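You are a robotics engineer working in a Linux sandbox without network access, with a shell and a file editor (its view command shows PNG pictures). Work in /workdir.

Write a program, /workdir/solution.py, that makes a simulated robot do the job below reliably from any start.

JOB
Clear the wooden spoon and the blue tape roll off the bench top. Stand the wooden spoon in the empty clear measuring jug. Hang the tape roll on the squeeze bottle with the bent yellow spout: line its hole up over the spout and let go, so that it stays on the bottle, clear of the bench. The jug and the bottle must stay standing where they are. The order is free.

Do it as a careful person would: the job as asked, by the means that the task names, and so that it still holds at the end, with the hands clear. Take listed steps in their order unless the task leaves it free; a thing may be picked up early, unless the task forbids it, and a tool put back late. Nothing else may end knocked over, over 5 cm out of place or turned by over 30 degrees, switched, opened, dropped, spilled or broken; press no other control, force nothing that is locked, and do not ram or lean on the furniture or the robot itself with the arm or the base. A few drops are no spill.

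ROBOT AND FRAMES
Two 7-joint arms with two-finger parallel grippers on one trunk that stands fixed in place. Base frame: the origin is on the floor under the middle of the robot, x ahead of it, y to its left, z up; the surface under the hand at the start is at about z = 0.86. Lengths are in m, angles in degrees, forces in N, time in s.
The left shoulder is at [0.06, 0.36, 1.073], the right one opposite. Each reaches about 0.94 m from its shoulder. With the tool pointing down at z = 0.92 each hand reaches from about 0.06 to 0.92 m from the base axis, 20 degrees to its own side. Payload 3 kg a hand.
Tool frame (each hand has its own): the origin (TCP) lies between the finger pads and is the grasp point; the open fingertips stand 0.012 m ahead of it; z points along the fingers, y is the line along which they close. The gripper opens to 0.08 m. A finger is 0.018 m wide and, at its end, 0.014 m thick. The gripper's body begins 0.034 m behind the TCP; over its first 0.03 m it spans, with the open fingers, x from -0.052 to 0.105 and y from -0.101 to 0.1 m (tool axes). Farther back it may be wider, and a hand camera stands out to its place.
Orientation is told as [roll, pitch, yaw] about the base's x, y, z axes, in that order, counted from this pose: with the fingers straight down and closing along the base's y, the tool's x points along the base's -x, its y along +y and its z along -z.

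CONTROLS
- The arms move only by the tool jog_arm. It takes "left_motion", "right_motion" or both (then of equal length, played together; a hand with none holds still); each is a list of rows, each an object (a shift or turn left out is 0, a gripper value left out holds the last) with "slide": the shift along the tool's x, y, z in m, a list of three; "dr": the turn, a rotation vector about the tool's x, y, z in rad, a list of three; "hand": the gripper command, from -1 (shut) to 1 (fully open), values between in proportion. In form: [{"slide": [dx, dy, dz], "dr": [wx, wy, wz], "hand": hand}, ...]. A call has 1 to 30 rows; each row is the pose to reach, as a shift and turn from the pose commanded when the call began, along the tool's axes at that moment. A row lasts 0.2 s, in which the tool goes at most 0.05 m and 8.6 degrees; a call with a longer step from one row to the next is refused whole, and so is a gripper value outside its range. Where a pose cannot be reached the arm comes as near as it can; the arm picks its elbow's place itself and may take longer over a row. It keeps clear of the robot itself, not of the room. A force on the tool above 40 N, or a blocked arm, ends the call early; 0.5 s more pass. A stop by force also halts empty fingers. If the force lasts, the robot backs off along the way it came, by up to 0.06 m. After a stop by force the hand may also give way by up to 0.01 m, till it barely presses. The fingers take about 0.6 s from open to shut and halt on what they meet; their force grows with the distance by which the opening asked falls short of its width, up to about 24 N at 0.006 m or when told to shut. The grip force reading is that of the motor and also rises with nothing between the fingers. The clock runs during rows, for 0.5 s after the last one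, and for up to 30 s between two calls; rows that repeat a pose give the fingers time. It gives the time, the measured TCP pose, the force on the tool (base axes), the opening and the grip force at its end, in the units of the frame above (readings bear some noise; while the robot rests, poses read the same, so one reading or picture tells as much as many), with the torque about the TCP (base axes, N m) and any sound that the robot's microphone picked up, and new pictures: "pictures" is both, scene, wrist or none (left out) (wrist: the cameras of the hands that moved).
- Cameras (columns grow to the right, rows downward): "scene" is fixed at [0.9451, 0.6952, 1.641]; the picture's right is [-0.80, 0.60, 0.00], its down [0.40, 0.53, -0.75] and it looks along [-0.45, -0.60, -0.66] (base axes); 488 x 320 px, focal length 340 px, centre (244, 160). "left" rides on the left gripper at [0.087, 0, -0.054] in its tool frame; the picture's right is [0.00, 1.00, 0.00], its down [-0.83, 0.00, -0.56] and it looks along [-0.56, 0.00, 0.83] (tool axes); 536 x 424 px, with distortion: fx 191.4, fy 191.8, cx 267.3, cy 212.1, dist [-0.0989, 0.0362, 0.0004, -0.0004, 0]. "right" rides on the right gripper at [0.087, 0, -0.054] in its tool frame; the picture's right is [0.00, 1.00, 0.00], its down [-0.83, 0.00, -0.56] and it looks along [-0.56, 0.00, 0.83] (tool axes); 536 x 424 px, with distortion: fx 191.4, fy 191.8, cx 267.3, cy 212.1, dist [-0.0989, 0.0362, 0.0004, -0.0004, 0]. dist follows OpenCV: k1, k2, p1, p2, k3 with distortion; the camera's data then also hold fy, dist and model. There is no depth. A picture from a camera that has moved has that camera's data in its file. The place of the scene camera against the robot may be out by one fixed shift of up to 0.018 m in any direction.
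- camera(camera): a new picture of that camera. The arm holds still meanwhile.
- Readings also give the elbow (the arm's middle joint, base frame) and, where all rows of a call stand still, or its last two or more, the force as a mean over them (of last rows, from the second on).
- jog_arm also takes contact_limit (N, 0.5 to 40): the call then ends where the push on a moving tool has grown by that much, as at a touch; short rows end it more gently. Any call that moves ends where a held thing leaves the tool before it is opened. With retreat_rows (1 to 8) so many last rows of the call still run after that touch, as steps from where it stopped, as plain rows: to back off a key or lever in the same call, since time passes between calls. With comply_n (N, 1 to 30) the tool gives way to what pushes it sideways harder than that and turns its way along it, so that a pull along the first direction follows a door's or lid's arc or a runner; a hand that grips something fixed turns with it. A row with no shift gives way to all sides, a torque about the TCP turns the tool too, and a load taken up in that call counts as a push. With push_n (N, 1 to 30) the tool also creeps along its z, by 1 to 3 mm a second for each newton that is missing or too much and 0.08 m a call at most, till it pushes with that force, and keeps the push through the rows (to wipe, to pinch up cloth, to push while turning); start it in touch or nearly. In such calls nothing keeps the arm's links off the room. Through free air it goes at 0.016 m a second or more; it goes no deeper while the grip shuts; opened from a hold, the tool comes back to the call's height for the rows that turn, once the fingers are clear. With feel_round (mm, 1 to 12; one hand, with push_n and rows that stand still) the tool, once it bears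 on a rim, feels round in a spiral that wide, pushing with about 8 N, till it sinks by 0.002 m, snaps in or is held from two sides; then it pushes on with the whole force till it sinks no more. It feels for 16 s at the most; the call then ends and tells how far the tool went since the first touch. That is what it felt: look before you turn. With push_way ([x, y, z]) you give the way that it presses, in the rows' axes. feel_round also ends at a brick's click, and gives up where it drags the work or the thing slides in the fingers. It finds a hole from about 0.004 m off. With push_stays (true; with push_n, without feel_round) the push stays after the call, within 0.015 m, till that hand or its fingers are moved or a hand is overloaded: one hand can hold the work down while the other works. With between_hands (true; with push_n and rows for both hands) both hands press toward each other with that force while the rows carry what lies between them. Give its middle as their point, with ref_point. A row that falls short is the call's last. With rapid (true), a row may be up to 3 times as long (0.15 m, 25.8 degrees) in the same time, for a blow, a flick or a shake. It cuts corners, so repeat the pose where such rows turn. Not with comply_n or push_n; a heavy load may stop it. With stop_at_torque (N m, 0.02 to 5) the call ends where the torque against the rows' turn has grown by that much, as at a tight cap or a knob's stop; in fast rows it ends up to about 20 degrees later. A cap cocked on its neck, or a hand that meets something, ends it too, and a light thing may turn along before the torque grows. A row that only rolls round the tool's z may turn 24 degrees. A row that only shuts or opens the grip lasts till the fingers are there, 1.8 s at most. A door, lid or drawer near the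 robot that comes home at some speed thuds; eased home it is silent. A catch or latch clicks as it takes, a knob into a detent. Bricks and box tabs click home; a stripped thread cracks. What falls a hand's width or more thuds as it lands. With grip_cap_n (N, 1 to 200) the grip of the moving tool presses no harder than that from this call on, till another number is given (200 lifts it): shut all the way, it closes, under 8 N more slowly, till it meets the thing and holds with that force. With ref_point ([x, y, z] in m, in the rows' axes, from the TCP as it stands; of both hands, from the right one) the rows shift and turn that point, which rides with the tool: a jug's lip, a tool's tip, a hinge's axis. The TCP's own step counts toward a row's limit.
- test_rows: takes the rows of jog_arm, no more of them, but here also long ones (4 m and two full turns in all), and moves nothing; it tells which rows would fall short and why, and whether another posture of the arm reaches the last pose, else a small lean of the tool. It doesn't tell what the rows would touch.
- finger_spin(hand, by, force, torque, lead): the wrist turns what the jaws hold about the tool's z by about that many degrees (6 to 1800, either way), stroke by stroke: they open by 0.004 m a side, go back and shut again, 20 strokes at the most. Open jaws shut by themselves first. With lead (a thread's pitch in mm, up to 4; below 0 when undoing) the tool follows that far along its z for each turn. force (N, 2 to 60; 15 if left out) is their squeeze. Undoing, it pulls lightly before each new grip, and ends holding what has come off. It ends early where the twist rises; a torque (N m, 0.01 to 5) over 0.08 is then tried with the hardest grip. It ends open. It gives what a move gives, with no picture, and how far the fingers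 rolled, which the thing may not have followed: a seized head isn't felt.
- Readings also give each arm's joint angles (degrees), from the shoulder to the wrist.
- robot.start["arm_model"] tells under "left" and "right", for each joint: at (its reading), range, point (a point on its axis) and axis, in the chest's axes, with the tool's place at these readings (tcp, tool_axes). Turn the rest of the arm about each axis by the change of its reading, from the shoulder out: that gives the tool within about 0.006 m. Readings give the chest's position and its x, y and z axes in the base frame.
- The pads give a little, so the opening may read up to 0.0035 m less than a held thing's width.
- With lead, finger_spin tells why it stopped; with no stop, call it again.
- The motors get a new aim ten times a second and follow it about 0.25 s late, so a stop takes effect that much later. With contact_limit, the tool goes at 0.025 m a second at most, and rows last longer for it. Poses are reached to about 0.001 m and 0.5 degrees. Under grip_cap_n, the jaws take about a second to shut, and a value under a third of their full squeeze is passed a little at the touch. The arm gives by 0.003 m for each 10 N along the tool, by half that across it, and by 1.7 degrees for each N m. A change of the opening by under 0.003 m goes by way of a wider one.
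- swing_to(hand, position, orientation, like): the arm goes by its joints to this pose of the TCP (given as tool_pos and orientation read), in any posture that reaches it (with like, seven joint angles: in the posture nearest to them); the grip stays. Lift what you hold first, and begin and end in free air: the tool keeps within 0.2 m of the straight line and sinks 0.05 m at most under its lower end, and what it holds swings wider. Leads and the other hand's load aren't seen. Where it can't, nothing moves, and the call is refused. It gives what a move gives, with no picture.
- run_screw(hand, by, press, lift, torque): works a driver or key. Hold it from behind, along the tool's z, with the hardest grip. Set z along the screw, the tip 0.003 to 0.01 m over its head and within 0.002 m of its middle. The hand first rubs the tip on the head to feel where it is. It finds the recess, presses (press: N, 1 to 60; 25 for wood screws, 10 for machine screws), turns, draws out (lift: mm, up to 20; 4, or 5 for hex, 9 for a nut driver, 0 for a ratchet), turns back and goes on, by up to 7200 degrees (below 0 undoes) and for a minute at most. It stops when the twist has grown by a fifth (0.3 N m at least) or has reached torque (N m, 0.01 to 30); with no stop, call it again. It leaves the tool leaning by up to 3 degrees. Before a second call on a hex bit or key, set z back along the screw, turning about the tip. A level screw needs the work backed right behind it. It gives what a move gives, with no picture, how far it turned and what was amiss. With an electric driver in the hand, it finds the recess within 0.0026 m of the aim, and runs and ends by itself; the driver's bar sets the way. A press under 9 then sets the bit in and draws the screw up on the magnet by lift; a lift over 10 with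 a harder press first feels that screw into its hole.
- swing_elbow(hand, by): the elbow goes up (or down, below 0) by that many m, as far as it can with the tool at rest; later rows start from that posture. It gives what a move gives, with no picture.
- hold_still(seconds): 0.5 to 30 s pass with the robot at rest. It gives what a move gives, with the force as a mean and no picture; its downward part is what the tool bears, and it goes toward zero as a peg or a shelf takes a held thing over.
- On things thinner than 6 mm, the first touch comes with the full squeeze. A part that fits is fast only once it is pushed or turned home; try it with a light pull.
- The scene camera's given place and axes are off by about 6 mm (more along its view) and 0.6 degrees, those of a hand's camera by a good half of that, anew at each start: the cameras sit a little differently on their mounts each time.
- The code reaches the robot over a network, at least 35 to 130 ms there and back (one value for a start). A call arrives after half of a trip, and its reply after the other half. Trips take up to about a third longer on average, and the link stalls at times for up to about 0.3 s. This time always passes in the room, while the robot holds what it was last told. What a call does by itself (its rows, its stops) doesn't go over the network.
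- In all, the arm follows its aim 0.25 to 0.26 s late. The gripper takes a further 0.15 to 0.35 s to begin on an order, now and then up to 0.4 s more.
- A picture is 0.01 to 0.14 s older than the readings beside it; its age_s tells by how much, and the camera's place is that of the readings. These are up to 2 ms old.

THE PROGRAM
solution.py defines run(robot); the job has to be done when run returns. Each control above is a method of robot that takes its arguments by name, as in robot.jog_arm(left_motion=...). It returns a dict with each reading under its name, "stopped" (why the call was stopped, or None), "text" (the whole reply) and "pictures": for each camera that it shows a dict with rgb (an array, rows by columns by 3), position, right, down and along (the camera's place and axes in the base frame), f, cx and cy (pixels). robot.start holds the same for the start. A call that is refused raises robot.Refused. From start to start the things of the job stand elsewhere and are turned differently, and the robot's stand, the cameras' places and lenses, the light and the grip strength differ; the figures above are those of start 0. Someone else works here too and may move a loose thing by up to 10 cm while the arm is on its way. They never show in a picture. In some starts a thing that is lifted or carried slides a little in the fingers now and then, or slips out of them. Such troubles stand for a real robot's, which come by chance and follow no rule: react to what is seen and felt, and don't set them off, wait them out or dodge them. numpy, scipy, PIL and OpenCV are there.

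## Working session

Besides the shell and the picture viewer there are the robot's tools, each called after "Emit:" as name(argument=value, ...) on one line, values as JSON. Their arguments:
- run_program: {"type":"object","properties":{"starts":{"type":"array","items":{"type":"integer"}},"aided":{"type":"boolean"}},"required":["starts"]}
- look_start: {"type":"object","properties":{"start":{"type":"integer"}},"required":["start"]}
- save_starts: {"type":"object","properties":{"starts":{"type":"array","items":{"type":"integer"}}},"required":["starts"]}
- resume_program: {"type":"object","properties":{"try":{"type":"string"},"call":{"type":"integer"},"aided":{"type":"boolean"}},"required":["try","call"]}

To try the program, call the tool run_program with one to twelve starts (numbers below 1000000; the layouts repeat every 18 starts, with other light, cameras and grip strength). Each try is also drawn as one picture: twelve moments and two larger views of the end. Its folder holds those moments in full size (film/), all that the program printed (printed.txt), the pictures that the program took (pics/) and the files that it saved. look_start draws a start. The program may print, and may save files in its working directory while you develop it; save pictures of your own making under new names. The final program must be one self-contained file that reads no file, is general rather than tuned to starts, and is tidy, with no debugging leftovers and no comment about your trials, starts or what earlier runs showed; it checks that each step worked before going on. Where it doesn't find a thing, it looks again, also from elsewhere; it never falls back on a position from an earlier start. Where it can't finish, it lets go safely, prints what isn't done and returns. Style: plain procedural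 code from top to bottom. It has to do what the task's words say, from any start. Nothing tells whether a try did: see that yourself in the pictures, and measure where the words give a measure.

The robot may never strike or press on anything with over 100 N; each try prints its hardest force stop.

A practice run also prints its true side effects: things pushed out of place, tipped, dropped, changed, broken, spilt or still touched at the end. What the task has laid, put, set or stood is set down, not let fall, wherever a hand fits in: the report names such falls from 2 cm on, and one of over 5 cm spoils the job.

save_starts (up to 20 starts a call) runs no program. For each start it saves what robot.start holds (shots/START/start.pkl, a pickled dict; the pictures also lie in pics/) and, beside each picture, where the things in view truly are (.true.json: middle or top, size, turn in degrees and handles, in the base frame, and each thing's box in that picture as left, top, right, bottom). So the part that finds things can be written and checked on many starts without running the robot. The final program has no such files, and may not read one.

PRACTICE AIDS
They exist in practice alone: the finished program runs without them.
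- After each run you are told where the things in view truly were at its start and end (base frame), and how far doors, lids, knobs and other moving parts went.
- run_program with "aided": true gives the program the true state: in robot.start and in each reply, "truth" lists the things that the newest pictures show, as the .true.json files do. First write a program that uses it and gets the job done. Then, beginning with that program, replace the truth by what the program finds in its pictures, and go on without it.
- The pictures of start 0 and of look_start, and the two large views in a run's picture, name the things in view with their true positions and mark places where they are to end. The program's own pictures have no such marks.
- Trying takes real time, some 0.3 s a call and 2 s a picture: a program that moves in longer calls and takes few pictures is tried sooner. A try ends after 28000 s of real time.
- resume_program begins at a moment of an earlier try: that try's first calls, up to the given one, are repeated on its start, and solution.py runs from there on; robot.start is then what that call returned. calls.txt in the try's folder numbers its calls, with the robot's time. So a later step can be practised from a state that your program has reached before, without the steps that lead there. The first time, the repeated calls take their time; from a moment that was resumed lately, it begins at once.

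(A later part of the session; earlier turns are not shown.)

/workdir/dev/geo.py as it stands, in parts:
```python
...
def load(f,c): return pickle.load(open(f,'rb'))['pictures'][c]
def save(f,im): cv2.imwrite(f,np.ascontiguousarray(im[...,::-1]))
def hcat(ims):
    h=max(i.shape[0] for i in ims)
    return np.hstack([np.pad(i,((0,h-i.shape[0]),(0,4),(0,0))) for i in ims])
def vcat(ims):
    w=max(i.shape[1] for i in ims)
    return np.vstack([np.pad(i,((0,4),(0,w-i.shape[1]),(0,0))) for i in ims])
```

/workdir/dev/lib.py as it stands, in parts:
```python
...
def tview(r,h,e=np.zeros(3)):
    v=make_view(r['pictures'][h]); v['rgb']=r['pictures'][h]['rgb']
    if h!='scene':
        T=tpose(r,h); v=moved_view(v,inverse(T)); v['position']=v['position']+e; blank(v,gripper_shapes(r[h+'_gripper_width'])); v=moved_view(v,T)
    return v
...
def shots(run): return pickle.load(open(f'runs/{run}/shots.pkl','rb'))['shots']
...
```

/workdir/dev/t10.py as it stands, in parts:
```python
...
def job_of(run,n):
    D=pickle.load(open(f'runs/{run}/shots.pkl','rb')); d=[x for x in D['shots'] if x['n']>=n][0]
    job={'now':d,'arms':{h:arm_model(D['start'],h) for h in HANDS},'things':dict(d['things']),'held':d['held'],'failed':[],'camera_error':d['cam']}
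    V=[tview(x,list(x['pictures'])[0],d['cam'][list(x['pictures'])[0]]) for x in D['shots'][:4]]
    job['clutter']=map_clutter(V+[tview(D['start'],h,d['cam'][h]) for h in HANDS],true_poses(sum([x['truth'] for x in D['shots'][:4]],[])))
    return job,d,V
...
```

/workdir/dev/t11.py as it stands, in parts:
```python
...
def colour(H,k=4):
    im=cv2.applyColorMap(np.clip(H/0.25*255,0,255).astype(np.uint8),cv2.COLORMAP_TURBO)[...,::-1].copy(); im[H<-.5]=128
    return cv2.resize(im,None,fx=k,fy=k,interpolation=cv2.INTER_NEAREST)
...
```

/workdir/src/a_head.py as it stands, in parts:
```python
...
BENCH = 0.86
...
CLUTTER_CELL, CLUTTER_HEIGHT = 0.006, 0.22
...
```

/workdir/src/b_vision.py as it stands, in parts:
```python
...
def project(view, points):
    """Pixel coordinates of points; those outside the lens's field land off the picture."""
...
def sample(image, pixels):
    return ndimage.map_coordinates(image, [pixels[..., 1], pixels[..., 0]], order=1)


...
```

Emit:
run_program(starts=[1,7,8,9,13,16], aided=true)

```text
start 1: the program ran to its end; ended at 192 s after 88 calls; force stops 0; side effects: none; picture: runs/016_start1/film.png
truly, at the start (base frame, m): wooden spoon middle [0.783, -0.043, 0.868], turned -97.0 degrees; cloudy jug top [0.607, -0.212, 0.864], turned 15.0 degrees; masking tape roll middle [0.611, 0.215, 0.869], turned -138.0 degrees; wash bottle middle [0.779, 0.188, 0.965], turned -121.0 degrees; cloudy measuring jug middle [0.594, -0.215, 0.915], turned 15.0 degrees
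truly, at the end (base frame, m): wooden spoon middle [0.579, -0.166, 0.982], turned -60.0 degrees; masking tape roll middle [0.778, 0.19, 1.004], turned 132.0 degrees; wash bottle middle [0.779, 0.188, 0.965], turned -121.0 degrees
truly, parts that move: upright clamp handle slides from 0 (shut) to -43 (open) mm: 0 at the start, 0 to 0 on the way, 0 at the end; upright clamp screw turns from 0 (shut) to 3700 (open) degrees: 7.3 at the start, 7.3 to 7.3 on the way, 7.3 at the end; upper belt switch turns from -50 (shut) to 50 (open) degrees: 0 at the start, 0 to 0 on the way, 0 at the end; lower belt switch turns from -50 (shut) to 50 (open) degrees: 0 at the start, 0 to 0 on the way, 0 at the end; belt speed switch turns from -45 (shut) to 45 (open) degrees: -45 at the start, -45 to -45 on the way, -45 at the end; upright clamp pad slides from -58 (shut) to 42 (open) mm: 0.1 at the start, 0.1 to 0.1 on the way, 0.1 at the end; middle clamp screw turns from 0 (shut) to 3700 (open) degrees: 7.3 at the start, 7.3 to 7.3 on the way, 7.3 at the end; right clamp screw turns from 0 (shut) to 3700 (open) degrees: 7.3 at the start, 7.3 to 7.3 on the way, 7.3 at the end
Done: the spoon is at the jug. @88
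Done: the tape is at the bottle. @88

start 7: the program ran to its end; ended at 229 s after 113 calls; force stops 3, the hardest at 58 N; side effects: none; picture: runs/016_start7/film.png
truly, at the start (base frame, m): wooden spoon middle [0.589, 0.099, 0.868], turned 113.0 degrees; cloudy jug top [0.751, -0.391, 0.864], turned 113.0 degrees; masking tape roll middle [0.862, 0.377, 0.869], turned -140.0 degrees; wash bottle middle [0.753, 0.163, 0.965], turned -179.0 degrees
truly, at the end (base frame, m): wooden spoon middle [0.73, -0.442, 0.983], turned 69.0 degrees; masking tape roll middle [0.754, 0.165, 1.004], turned -167.0 degrees; wash bottle middle [0.753, 0.163, 0.965], turned -179.0 degrees
truly, parts that move: upright clamp handle slides from 0 (shut) to -43 (open) mm: 0 at the start, 0 to 0 on the way, 0 at the end; upright clamp screw turns from 0 (shut) to 3700 (open) degrees: 7.3 at the start, 7.3 to 7.3 on the way, 7.3 at the end; upper belt switch turns from -50 (shut) to 50 (open) degrees: 0 at the start, 0 to 0 on the way, 0 at the end; lower belt switch turns from -50 (shut) to 50 (open) degrees: 0 at the start, 0 to 0 on the way, 0 at the end; belt speed switch turns from -45 (shut) to 45 (open) degrees: -45 at the start, -45 to -45 on the way, -45 at the end; upright clamp pad slides from -58 (shut) to 42 (open) mm: 0.1 at the start, 0.1 to 0.1 on the way, 0.1 at the end; dispenser trigger turns from 0 (shut) to 8 (open) degrees: -0 at the start, -0 to -0 on the way, -0 at the end; right clamp screw turns from 0 (shut) to 3700 (open) degrees: 7.3 at the start, 7.3 to 7.3 on the way, 7.3 at the end
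Setback: the spoon has left its place @19
Setback: the spoon has been moved @23
Setback: the fingers did not close on the spoon @32
Setback: the left hand ended 0.048 m and 4 degrees short of its aim @69
Setback: the left hand ended 0.054 m and 4 degrees short of its aim @72
Done: the spoon is at the jug. @113
Done: the tape is at the bottle. @113

start 8: the program ran to its end; ended at 332 s after 152 calls; force stops 0; side effects: none; picture: runs/016_start8/film.png
truly, at the start (base frame, m): wooden spoon middle [0.558, 0.012, 0.868], turned -89.0 degrees; cloudy jug top [0.585, -0.247, 0.864], turned 3.0 degrees; masking tape roll middle [0.72, 0.443, 0.869], turned -150.0 degrees; wash bottle middle [0.532, 0.226, 0.965], turned -168.0 degrees; cloudy measuring jug middle [0.572, -0.248, 0.915], turned 3.0 degrees; upright clamp handle middle [0.857, 0.069, 1.062], slid to 0.0 (shut 0.0, open -0.043); upright clamp screw middle [0.868, 0.068, 0.986], turned to 7.3 degrees (shut 0.0, open 3700.0)
truly, at the end (base frame, m): wooden spoon middle [0.626, -0.284, 0.982], turned 140.0 degrees; masking tape roll middle [0.534, 0.227, 1.004], turned 49.0 degrees; wash bottle middle [0.532, 0.226, 0.965], turned -168.0 degrees
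truly, parts that move: upright clamp handle slides from 0 (shut) to -43 (open) mm: 0 at the start, 0 to 0 on the way, 0 at the end; upright clamp screw turns from 0 (shut) to 3700 (open) degrees: 7.3 at the start, 7.3 to 7.3 on the way, 7.3 at the end; upright clamp pad slides from -58 (shut) to 42 (open) mm: 0.1 at the start, 0.1 to 0.1 on the way, 0.1 at the end; dispenser trigger turns from 0 (shut) to 8 (open) degrees: -0 at the start, -0 to -0 on the way, -0 at the end; upper belt switch turns from -50 (shut) to 50 (open) degrees: 0 at the start, 0 to 0 on the way, 0 at the end; lower belt switch turns from -50 (shut) to 50 (open) degrees: 0 at the start, 0 to 0 on the way, 0 at the end; belt speed switch turns from -45 (shut) to 45 (open) degrees: -45 at the start, -45 to -45 on the way, -45 at the end; middle clamp screw turns from 0 (shut) to 3700 (open) degrees: 7.3 at the start, 7.3 to 7.3 on the way, 7.3 at the end
Setback: the tape is not in the fingers @58
Setback: the tape is not in the fingers @83
Setback: the tape has shifted in the fingers @118
Done: the spoon is at the jug. @152
Done: the tape is at the bottle. @152

start 9: the program ran to its end; ended at 195 s after 91 calls; force stops 0; side effects: none; picture: runs/016_start9/film.png
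truly, at the start (base frame, m): wooden spoon middle [0.653, -0.141, 0.868], turned -87.0 degrees; cloudy jug top [0.537, -0.403, 0.864], turned -92.0 degrees; masking tape roll middle [0.654, 0.317, 0.869], turned 62.0 degrees; wash bottle middle [0.654, 0.162, 0.965], turned 180.0 degrees; cloudy measuring jug middle [0.537, -0.39, 0.915], turned -92.0 degrees; upright clamp handle middle [0.907, 0.019, 1.062], slid to 0.0 (shut 0.0, open -0.043)
truly, at the end (base frame, m): wooden spoon middle [0.51, -0.356, 0.983], turned -60.0 degrees; cloudy jug top [0.537, -0.403, 0.864], turned -92.0 degrees; masking tape roll middle [0.656, 0.163, 1.004], turned -177.0 degrees; wash bottle middle [0.654, 0.162, 0.965], turned 180.0 degrees
truly, parts that move: upright clamp handle slides from 0 (shut) to -43 (open) mm: 0 at the start, 0 to 0 on the way, 0 at the end; upright clamp screw turns from 0 (shut) to 3700 (open) degrees: 7.3 at the start, 7.3 to 7.3 on the way, 7.3 at the end; upright clamp pad slides from -58 (shut) to 42 (open) mm: 0.1 at the start, 0.1 to 0.1 on the way, 0.1 at the end; dispenser trigger turns from 0 (shut) to 8 (open) degrees: -0 at the start, -0 to -0 on the way, -0 at the end; upper belt switch turns from -50 (shut) to 50 (open) degrees: 0 at the start, 0 to 0 on the way, 0 at the end; lower belt switch turns from -50 (shut) to 50 (open) degrees: 0 at the start, 0 to 0 on the way, 0 at the end; belt speed switch turns from -45 (shut) to 45 (open) degrees: -45 at the start, -45 to -45 on the way, -45 at the end; middle clamp screw turns from 0 (shut) to 3700 (open) degrees: 7.3 at the start, 7.3 to 7.3 on the way, 7.3 at the end
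Done: the spoon is at the jug. @91
Done: the tape is at the bottle. @91

start 13: the program ran to its end; ended at 148 s after 67 calls; force stops 0; side effects: none; picture: runs/016_start13/film.png
truly, at the start (base frame, m): wooden spoon middle [0.681, 0.027, 0.868], turned 15.0 degrees; cloudy jug top [0.628, -0.144, 0.864], turned 89.0 degrees; masking tape roll middle [0.883, 0.249, 0.869], turned 32.0 degrees; wash bottle middle [0.673, 0.338, 0.965], turned 40.0 degrees; cloudy measuring jug middle [0.628, -0.157, 0.915], turned 89.0 degrees
truly, at the end (base frame, m): wooden spoon middle [0.689, -0.041, 0.868], turned 11.0 degrees; cloudy jug top [0.628, -0.144, 0.864], turned 89.0 degrees; masking tape roll middle [0.67, 0.338, 1.004], turned -30.0 degrees; wash bottle middle [0.673, 0.338, 0.965], turned 40.0 degrees
truly, parts that move: upright clamp handle slides from 0 (shut) to -43 (open) mm: 0 at the start, 0 to 0 on the way, 0 at the end; upright clamp screw turns from 0 (shut) to 3700 (open) degrees: 7.3 at the start, 7.3 to 7.3 on the way, 7.3 at the end; upper belt switch turns from -50 (shut) to 50 (open) degrees: 0 at the start, 0 to 0 on the way, 0 at the end; lower belt switch turns from -50 (shut) to 50 (open) degrees: 0 at the start, 0 to 0 on the way, 0 at the end; belt speed switch turns from -45 (shut) to 45 (open) degrees: -45 at the start, -45 to -45 on the way, -45 at the end; upright clamp pad slides from -58 (shut) to 42 (open) mm: 0.1 at the start, 0.1 to 0.1 on the way, 0.1 at the end; middle clamp screw turns from 0 (shut) to 3700 (open) degrees: 7.3 at the start, 7.3 to 7.3 on the way, 7.3 at the end; middle clamp handle slides from 0 (shut) to -43 (open) mm: 0 at the start, 0 to 0 on the way, 0 at the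 end
Setback: the spoon has left its place @19
Setback: the spoon has been moved @23
Setback: no arm can both reach the spoon and bring it home @24
Setback: no arm can both reach the spoon and bring it home @25
Setback: no arm can both reach the spoon and bring it home @26
Setback: no arm can both reach the spoon and bring it home @26
Setback: no arm can both reach the spoon and bring it home @26
Setback: no arm can both reach the spoon and bring it home @26
Setback: no arm can both reach the spoon and bring it home @26
Setback: no arm can both reach the spoon and bring it home @26
Setback: no arm can both reach the spoon and bring it home @67
Setback: no arm can both reach the spoon and bring it home @67
Setback: no arm can both reach the spoon and bring it home @67
Setback: no arm can both reach the spoon and bring it home @67
Setback: no arm can both reach the spoon and bring it home @67
Setback: no arm can both reach the spoon and bring it home @67
Setback: no arm can both reach the spoon and bring it home @67
Setback: no arm can both reach the spoon and bring it home @67
Setback: no arm can both reach the spoon and bring it home @67
Setback: no arm can both reach the spoon and bring it home @67
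Not done: the spoon is not at the jug. @67
Done: the tape is at the bottle. @67

start 16: the program ran to its end; ended at 233 s after 112 calls; force stops 1, the hardest at 40 N; side effects: none; picture: runs/016_start16/film.png
truly, at the start (base frame, m): wooden spoon middle [0.619, 0.064, 0.868], turned -4.0 degrees; cloudy jug top [0.718, -0.347, 0.864], turned 52.0 degrees; masking tape roll middle [0.865, 0.418, 0.869], turned 70.0 degrees; wash bottle middle [0.666, 0.359, 0.965], turned 167.0 degrees
truly, at the end (base frame, m): wooden spoon middle [0.695, -0.298, 0.983], turned -65.0 degrees; masking tape roll middle [0.668, 0.36, 1.004], turned 138.0 degrees; wash bottle middle [0.666, 0.359, 0.965], turned 167.0 degrees
truly, parts that move: upright clamp handle slides from 0 (shut) to -43 (open) mm: 0 at the start, 0 to 0 on the way, 0 at the end; upright clamp screw turns from 0 (shut) to 3700 (open) degrees: 7.3 at the start, 7.3 to 7.3 on the way, 7.3 at the end; upper belt switch turns from -50 (shut) to 50 (open) degrees: 0 at the start, 0 to 0 on the way, 0 at the end; lower belt switch turns from -50 (shut) to 50 (open) degrees: 0 at the start, 0 to 0 on the way, 0 at the end; belt speed switch turns from -45 (shut) to 45 (open) degrees: -45 at the start, -45 to -45 on the way, -45 at the end; upright clamp pad slides from -58 (shut) to 42 (open) mm: 0.1 at the start, 0.1 to 0.1 on the way, 0.1 at the end; middle clamp screw turns from 0 (shut) to 3700 (open) degrees: 7.3 at the start, 7.3 to 7.3 on the way, 7.3 at the end; dispenser trigger turns from 0 (shut) to 8 (open) degrees: -0 at the start, -0 to -0 on the way, -0 at the end
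Setback: the spoon has left its place @20
Setback: the spoon has been moved @24
Setback: the left hand ended 0.048 m and 0 degrees short of its aim @61
Setback: the left hand ended 0.010 m and 0 degrees short of its aim @70
While backing out: the left hand ended 0.050 m and 0 degrees short of its aim @71
Done: the spoon is at the jug. @112
Done: the tape is at the bottle. @112
```

```bash
cd /workdir && grep -E 'STOP|plan|>>' runs/016_start7/log.txt | cut -c1-140; grep -E '^(2[6-9]|3[0-3]|6[6-9]|7[0-6]) ' runs/016_start7/all.txt | cut -c1-120; echo; grep -E 'STOP|plan|>>' runs/016_start16/log.txt | cut -c1-140;  grep -E '^(5[7-9]|6[0-9]|7[0-9]) ' runs/016_start16/all.txt | cut -c1-120
```

```text
plan spoon right style 0 path 0 [ 29.  29.   7.  95.   5.  55. -81.] t 31.4
>> Setback: the spoon has left its place
plan spoon right style 0 path 0 [ 29.  29.   7.  94.   5.  55. -80.] t 47.5
>> Setback: the spoon has been moved
plan spoon right style 6 path 0 [ 39.  38.   5.  81.   5.  59. -70.] t 53.0
STOP 31 63.7 stopped in row 1 (right hand): the force on the tool passed its limit at 40 N (the readings are from after the stop); the comma
>> Setback: the fingers did not close on the spoon
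plan spoon right style 0 path 0 [ 36.  35.   6.  84.   5.  58. -73.] t 66.7
plan tape left style 10 path 1 [  -2.   38.   -3.   91.  -11.   21. -159.] t 131.1
STOP 69 146.1 stopped in row 18 (left hand): the force on the tool passed its limit at 57 N (the readings are from after the stop); the comm
>> Setback: the left hand ended 0.048 m and 4 degrees short of its aim
plan tape left style 11 path 1 [   3.   38.  -10.   96.  -17.    7. -152.] t 148.2
STOP 72 153.2 stopped in row 12 (left hand): the force on the tool passed its limit at 58 N (the readings are from after the stop); the comm
>> Setback: the left hand ended 0.054 m and 4 degrees short of its aim
plan tape left style 5 path 2 [   3.   44.    0.   78.  -47.   30. -111.] t 155.2
>> Done: the spoon is at the jug.
>> Done: the tape is at the bottle.
26 t57.0 r 9 [0.5816, 0.1561, 0.964] [-0.1, -8.0, 111.3] F[-0.2, 0.4, 0.1] w0.0398 g0.1 0
28 t59.2 r 7 [0.5833, 0.1546, 0.9024] [-0.2, -8.1, 111.3] F[-0.1, 0.1, -0.7] w0.0398 g0.0 0
30 t62.6 r 13 [0.5825, 0.1541, 0.8735] [-0.1, -8.0, 111.3] F[-0.2, 0.7, 0.6] w0.0398 g0.0 0
31 t63.7 r 2 [0.5826, 0.1541, 0.8734] [0.0, -8.0, 110.8] F[0.2, 0.3, 0.9] w0.0242 g0.1 0
32 t64.7 r 2 [0.5825, 0.154, 0.8734] [0.0, -8.0, 110.8] F[0.2, 0.0, 0.0] w0.0399 g0.1 0
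33 t66.7 r 7 [0.5855, 0.1456, 0.9327] [0.0, -8.0, 110.8] F[0.0, -0.6, 0.0] w0.0401 g0.0 0
66 t131.1 r 12 [0.3475, -0.6184, 1.2697] [0.1, -0.1, -0.2] F[-0.2, -0.1, 0.1] w0.0801 g0.1 0
67 t137.8 l 2 [0.3499, 0.6184, 1.2699] [0.2, 0.3, 0.0] F[0.9, 1.0, -0.1] w0.0501 g0.0 0
68 t142.1 l 18 [0.6873, 0.5546, 1.2737] [14.4, 15.6, -100.7] F[0.5, -1.0, -0.1] w0.0501 g0.1 0
69 t146.1 l 18 [0.8582, 0.4254, 1.0144] [-5.0, 32.3, -168.9] F[0.2, -1.0, 0.1] w0.0501 g0.2 0
70 t148.2 l 7 [0.8284, 0.414, 1.065] [-3.3, 33.1, -167.5] F[0.0, 0.1, 0.1] w0.0501 g0.0 0
71 t150.1 l 2 [0.8285, 0.414, 1.0649] [-3.3, 33.1, -167.5] F[-0.2, -0.2, 0.5] w0.0501 g0.1 0
72 t153.2 l 13 [0.8586, 0.4249, 1.0204] [-4.9, 41.8, -169.0] F[0.6, -0.2, 1.9] w0.0501 g0.1 0
73 t155.2 l 7 [0.8209, 0.4132, 1.0649] [-4.0, 42.1, -168.2] F[0.8, -0.5, -0.6] w0.0501 g0.1 0
74 t157.1 l 2 [0.8209, 0.4133, 1.0647] [-4.0, 42.0, -168.2] F[-0.1, -0.4, -0.6] w0.0501 g0.0 0
75 t159.4 l 8 [0.8862, 0.3337, 0.9689] [0.3, 41.1, -150.0] F[0.3, 0.5, -0.7] w0.0501 g0.1 0

plan spoon right style 0 path 0 [ 41.  23.   1. 105.  -8.  47.  50.] t 30.4
>> Setback: the spoon has left its place
plan spoon right style 0 path 0 [ 41.  23.   1. 105.  -8.  47.  50.] t 47.3
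>> Setback: the spoon has been moved
plan spoon right style 0 path 0 [ 36.  21.   1. 108.  -8.  45.  48.] t 53.0
plan tape left style 0 path 18 [  -7.   48.   -3.   62.   23.   75. -106.] t 114.5
STOP 61 126.2 stopped in row 22 (left hand): the force on the tool passed its limit at 40 N (the readings are from after the stop); the comm
>> Setback: the left hand ended 0.048 m and 0 degrees short of its aim
plan tape left style 4 path 19 [-13.  43.   5.  73.  32.  65.  81.] t 128.4
STOP 70 146.1 stopped in row 12 (left hand): the arm was blocked (hand on something outside); the commanded pose is now the measured one
>> Setback: the left hand ended 0.010 m and 0 degrees short of its aim
STOP 71 147.2 stopped in row 4 (left hand): the arm was blocked; the commanded pose is now the measured one
>> While backing out: the left hand ended 0.050 m and 0 degrees short of its aim
plan tape left style 2 path 18 [ -2.  49. -12.  60.  30.  77.  71.] t 147.2
>> Done: the spoon is at the jug.
>> Done: the tape is at the bottle.
57 t111.3 r 12 [0.6451, -0.4417, 1.2061] [-0.1, 15.3, -0.1] F[0.0, 0.9, -0.3] w0.08 g0.0 0
59 t114.5 r 12 [0.3505, -0.6203, 1.2688] [0.1, -0.1, 0.1] F[-0.4, 0.7, -0.7] w0.08 g0.0 0
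60 t121.3 l 2 [0.349, 0.621, 1.2694] [0.0, 0.1, 0.1] F[0.0, 0.1, 0.0] w0.05 g0.1 0
61 t126.2 l 23 [0.8054, 0.4171, 1.0143] [0.2, -19.9, -90.1] F[-0.4, -0.4, 0.1] w0.05 g0.1 0
62 t128.4 l 8 [0.8052, 0.439, 1.0706] [0.2, -20.1, -90.1] F[0.2, 0.5, 0.4] w0.05 g0.1 0
63 t130.5 l 2 [0.8052, 0.439, 1.0708] [0.2, -20.1, -90.1] F[-0.2, 0.0, -0.3] w0.05 g0.0 0
64 t135.2 l 20 [0.8068, 0.4127, 1.1816] [-24.2, -13.5, -10.1] F[-0.4, 0.6, 0.9] w0.05 g0.2 0
65 t139.7 l 20 [0.8167, 0.4056, 0.968] [0.0, 31.8, 105.0] F[0.0, 0.5, -0.5] w0.05 g0.1 0
68 t143.1 l 7 [0.8204, 0.4027, 0.9067] [-0.2, 32.1, 104.8] F[-0.5, -0.1, -0.3] w0.05 g0.0 0
70 t146.1 l 13 [0.8221, 0.3983, 0.8861] [-0.4, 32.1, 104.6] F[0.1, 0.4, -0.4] w0.05 g0.0 0
71 t147.2 l 8 [0.8203, 0.4035, 0.8948] [-0.5, 32.1, 104.7] F[-0.3, 0.1, 1.6] w0.05 g0.1 0
72 t149.3 l 2 [0.8203, 0.4034, 0.8948] [-0.5, 32.1, 104.7] F[0.2, 0.1, 0.2] w0.05 g0.0 0
73 t152.0 l 10 [0.8195, 0.416, 0.9661] [0.2, 19.8, 90.0] F[-0.3, 0.0, 0.0] w0.05 g0.1 0
76 t155.0 l 6 [0.8183, 0.4157, 0.9077] [0.3, 19.8, 90.0] F[1.0, 0.1, 0.4] w0.05 g0.1 0
78 t158.4 l 14 [0.8181, 0.4172, 0.8778] [-0.2, 20.1, 89.9] F[0.2, 0.2, -0.1] w0.05 g0.0 0
79 t159.8 l 2 [0.818, 0.4172, 0.8777] [-0.1, 20.1, 89.9] F[0.2, -0.2, 0.3] w0.0226 g29.2 0
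```

View /workdir/runs/016_start16/film.png

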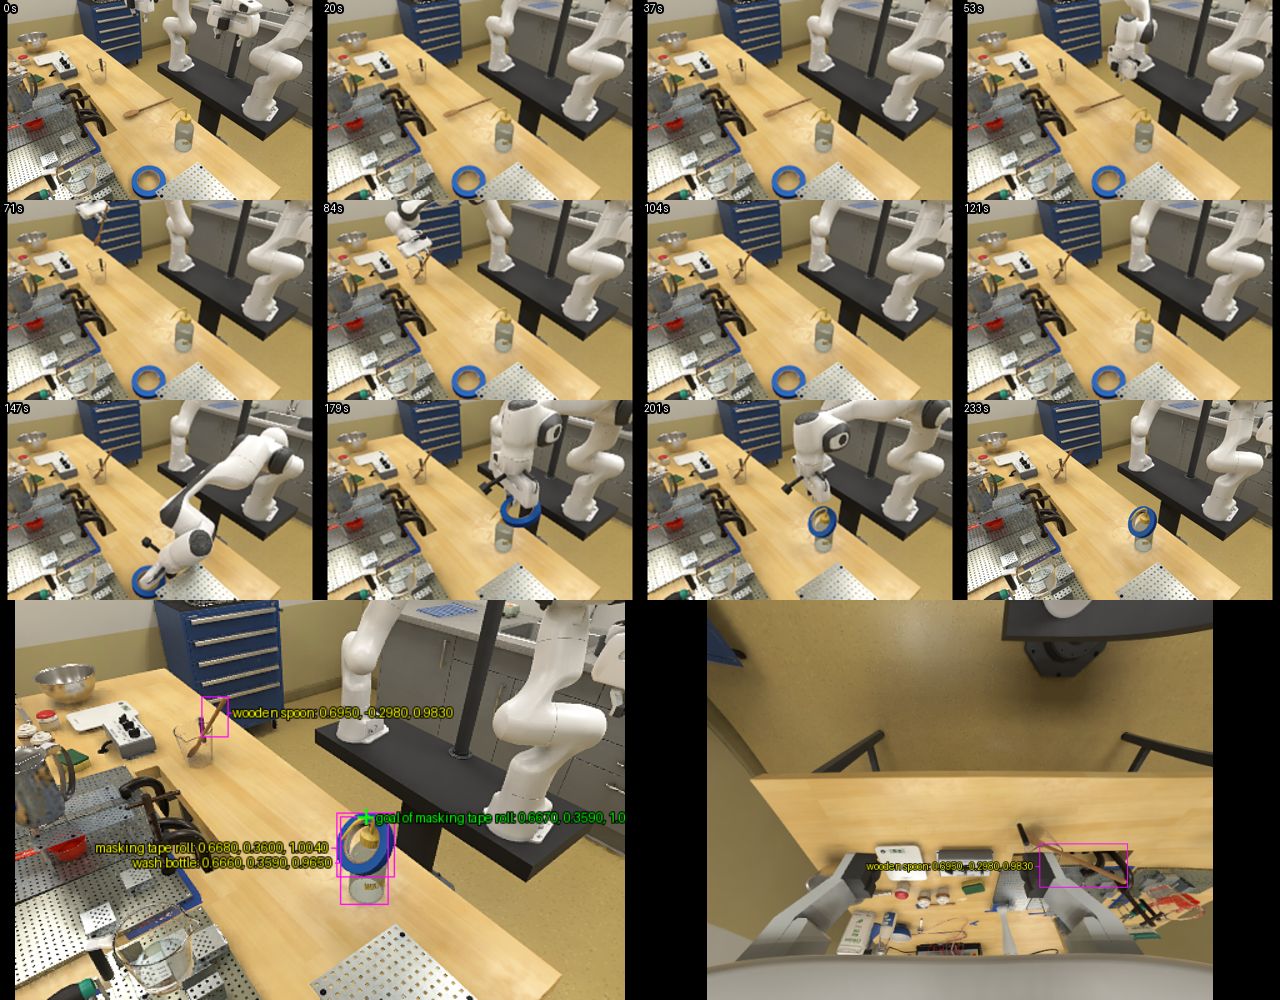

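```bash
cd /workdir && cat > dev/t16.py <<'EOF'
from t11 import *
def rgbplan(v,z,area,cell):
    xs, ys = np.arange(area[0], area[1], cell), np.arange(area[2], area[3], cell)
    P=np.stack(np.meshgrid(xs,ys,[z],indexing='ij'),-1)[:,:,0]; px=project(v,P)
    return (np.stack([sample(v['rgb'][...,k].astype(float),px) for k in range(3)],-1)*(0.3+0.7*sample(v['valid'],px))[...,None]).astype(np.uint8)
rows=[]; area=(0.6,1.05,0.3,0.75)
for run in sys.argv[1:]:
    job,d,V=job_of(run,18); st=pickle.load(open(f'runs/{run}/shots.pkl','rb'))['start']; v0=tview(st,'left',d['cam']['left'])
    D,F=job['clutter']; H=((D<0)*np.arange(D.shape[2])*CLUTTER_CELL).max(2); H[(H==0)&(F[...,1]<0)]=-1
    rows.append(hcat([rgbplan(V[1],BENCH,area,0.0015),colour(H[50:,175:],4)]+[rgbplan(v,BENCH+.215,area,0.0015) for v in (V[1],V[0],v0)]))
save('pics/st2.png',vcat(rows))
EOF
python3 dev/t16.py 016_start7 016_start16 016_start8
```

```text
(no output)
```

View /workdir/pics/st2.png

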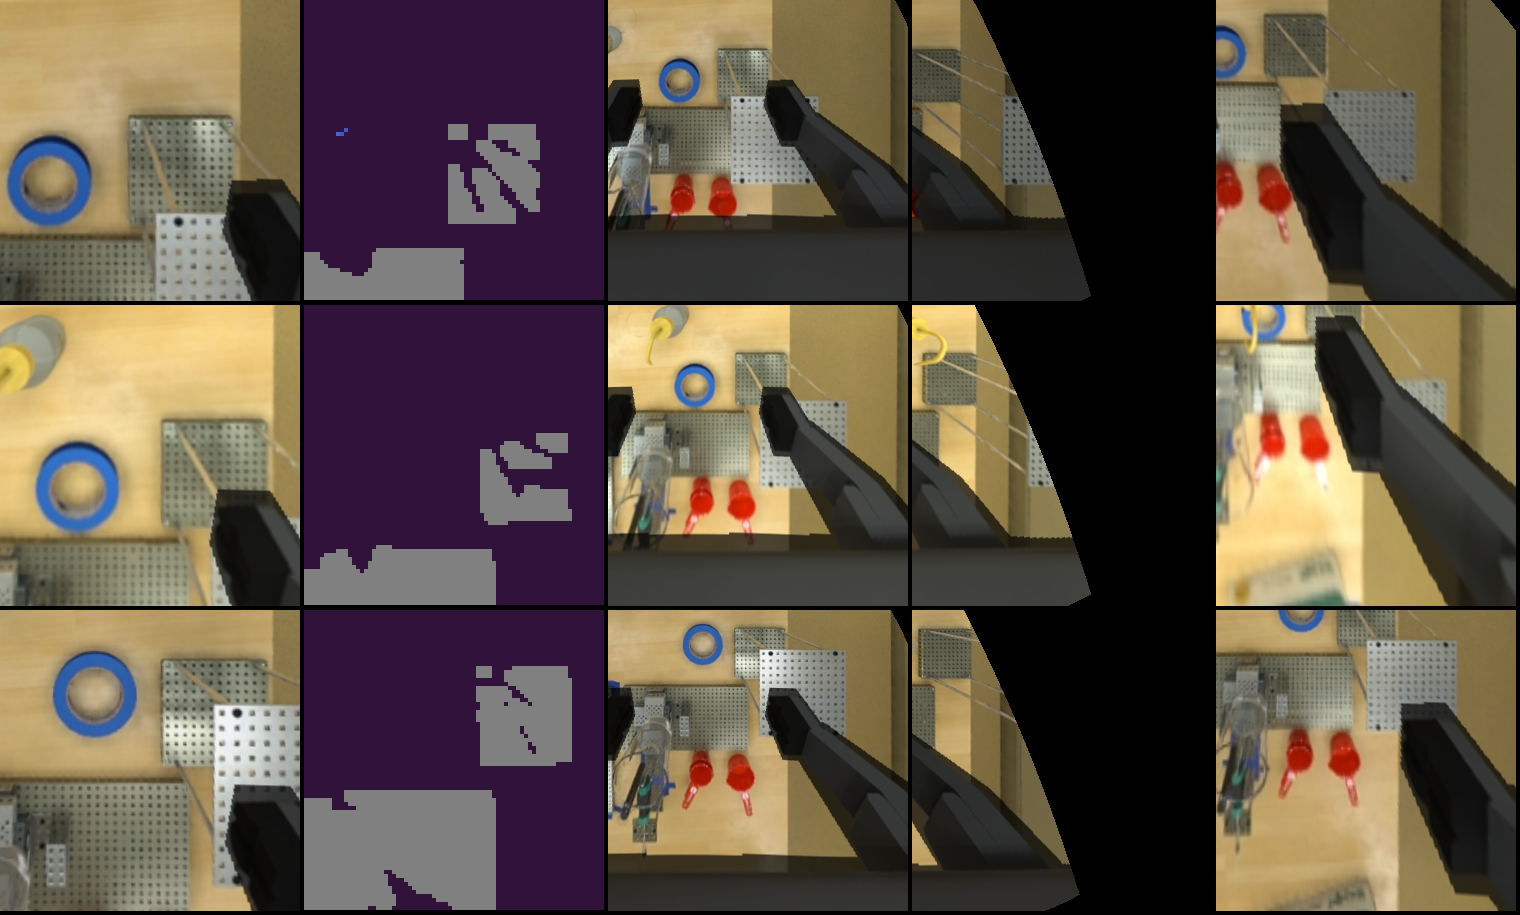

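```bash
cd /workdir && sed -n '/plan tape/,$p' runs/016_start8/log.txt | grep -vE 'locate (jug|bottle|spoon)' | cut -c1-110 | head -48; grep -E '^(5[4-9]|7[89]|8[0-4]) ' runs/016_start8/all.txt | cut -c1-200
```

```text
plan tape left style 6 path 2 [  4.  17. -14. 119.  -6.  26.  26.] t 106.7
  refit 53 tape s0.95 [-1.5  2.5] 0.0 err [0 0 0]
  refit 55 tape s0.88 [-0.1 -0.1] 0.0 err [-1  0  0]
STOP 58 126.6 stopped in row 10 (left hand): the held thing left the tool; the commanded pose is now the measu
>> Setback: the tape is not in the fingers
  locate tape [0.721 0.459 0.869] 0.9 0.0
plan tape left style 0 path 0 [-16.  19.  12. 116.  -4.  25.  -2.] t 156.5
  swing 75 1.0s [ 1.  0. -1. -0. -1.  1.  1.] [-0.2  0.8 -0.1]
  refit 76 tape s0.89 [-0.7  1.8] 0.0 err [ 0 -1  0]
  refit 78 tape s0.70 [-0.3 -0.3] 0.0 err [-1 -1  0]
  held tape s0.91 [ 2.4 48.8 10.3] turn [ 0.3  0.8 -0.1] w 0.0232 err [ 1  0 -1]
place 0 [ 16.  -3.   3. 112.  -1.  70.  30.]
STOP 83 180.2 stopped in row 10 (left hand): the held thing left the tool; the commanded pose is now the measu
>> Setback: the tape is not in the fingers
  locate tape [0.684 0.392 0.869] 0.9 0.0
plan tape left style 8 path 12 [ 7. 31. -7. 87.  4. 82. -1.] t 207.9
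  swing 99 1.2s [-1.  0.  1. -0. -1.  0.  0.] [-0.1 -0.5  0.2]
  refit 100 tape s0.97 [-1.7  1.7] 0.0 err [-1  0  0]
  refit 102 tape s0.94 [-0.2  0. ] 0.0 err [-1  0  0]
  held tape s0.99 [-1.5 48.5  7.6] turn [ 0.1 -0.1  0. ] w 0.024 err [-1  1 -1]
place 0 [   9.  -10.    0.  120.    0.   69. -160.]
  held tape s0.99 [-0.1 48.5  7.8] turn [0.3 0.4 0.1] w 0.0237 err [ 2  0 -1]
  refit 109 bottle s0.47 [0.  1.3] -1.1 err [ 1  1 -1]
place 0 [   8.  -10.    0.  120.    1.   69. -161.]
  held tape s0.97 [-0.5 48.6  8.2] turn [0.2 2.6 0.1] w 0.0236 err [1 0 0]
  held tape s0.98 [-0.5 48.5  8. ] turn [-0.   0.3 -0. ] w 0.0236 err [ 0 -1 -1]
  held tape s0.96 [-0.4 48.4  9.6] turn [0.1 7.  0. ] w 0.0227 err [0 0 0]
  held tape s0.98 [ 0.3 48.  10.5] turn [-0.1  5.5 -0. ] w 0.021 err [ 0  0 -1]
>> Setback: the tape has shifted in the fingers
  held tape s1.01 [ 0.8 48.  10.9] turn [-0.   4.2 -0. ] w 0.0211 err [ 1  0 -1]
place 0 [  -3.    3.   10.  103.    6.   93. -164.]
  held tape s0.97 [ 0.9 47.9 10.9] turn [-0.1  0.3  0. ] w 0.0211 err [ 1  0 -1]
  refit 124 bottle s0.53 [-0.6 -1.2] 1.3 err [ 0  0 -1]
place 0 [  -3.    3.    9.  103.    6.   93. -163.]
  held tape s0.98 [ 0.7 48.  10.5] turn [-0.1 -0.1  0. ] w 0.0211 err [0 0 0]
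  held tape s0.95 [ 0.2 48.7 10.8] turn [ 0.6 -0.6  0. ] w 0.0211 err [ 0 -1 -1]
  held tape s0.94 [-0.1 48.6 11.4] turn [-0.1  0.1 -0. ] w 0.0211 err [-1 -1 -1]
  held tape s0.97 [ 0.8 48.3 10.9] turn [-0.3  0.3 -0. ] w 0.0211 err [ 0  0 -2]
  held tape s0.97 [ 1.2 48.1 10.8] turn [-0.1  0.1  0. ] w 0.0211 err [ 0  0 -1]
  locate tape [0.534 0.226 1.004] 0.16 0.81
>> Done: the spoon is at the jug.
>> Done: the tape is at the bottle.
54 t118.8 l 6 [0.6984, 0.4856, 0.9101] [-0.1, -20.2, 30.0] F[0.0, 0.4, 0.1] w0.0501 g0.1 0
56 t122.2 l 14 [0.6949, 0.4847, 0.877] [-0.1, -20.2, 30.0] F[0.5, -0.7, -0.1] w0.0501 g0.0 0
57 t124.0 l 2 [0.695, 0.4847, 0.8771] [0.1, -19.8, 30.4] F[-0.9, 0.7, 0.5] w0.0218 g24.6 0
58 t126.6 l 10 [0.696, 0.4848, 0.967] [-0.2, -19.9, 30.0] F[0.3, 0.1, 0.1] w0.0 g19.4 0
59 t128.6 l 7 [0.6799, 0.4761, 1.0234] [-0.2, -19.9, 30.0] F[0.0, -0.4, -0.1] w0.0 g19.9 0
79 t173.3 l 13 [0.7201, 0.4158, 0.8785] [0.1, -20.2, -0.1] F[-0.6, 0.1, 0.2] w0.0501 g0.0 0
80 t175.1 l 2 [0.7201, 0.4157, 0.8785] [0.0, -20.2, 0.0] F[-1.1, -0.4, 0.1] w0.0232 g25.2 0
81 t177.5 l 9 [0.7196, 0.4123, 0.9672] [0.0, -20.2, 0.0] F[0.1, -0.6, -0.6] w0.0232 g25.0 0
83 t180.2 l 13 [0.6245, 0.2844, 1.1137] [-0.2, -5.6, 8.1] F[-1.0, 0.2, 0.7] w0.0002 g17.6 0
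84 t183.8 l 15 [0.3496, 0.6202, 1.27] [0.3, 0.1, 0.1] F[0.1, -1.5, -0.5] w0.0002 g17.5 0
```

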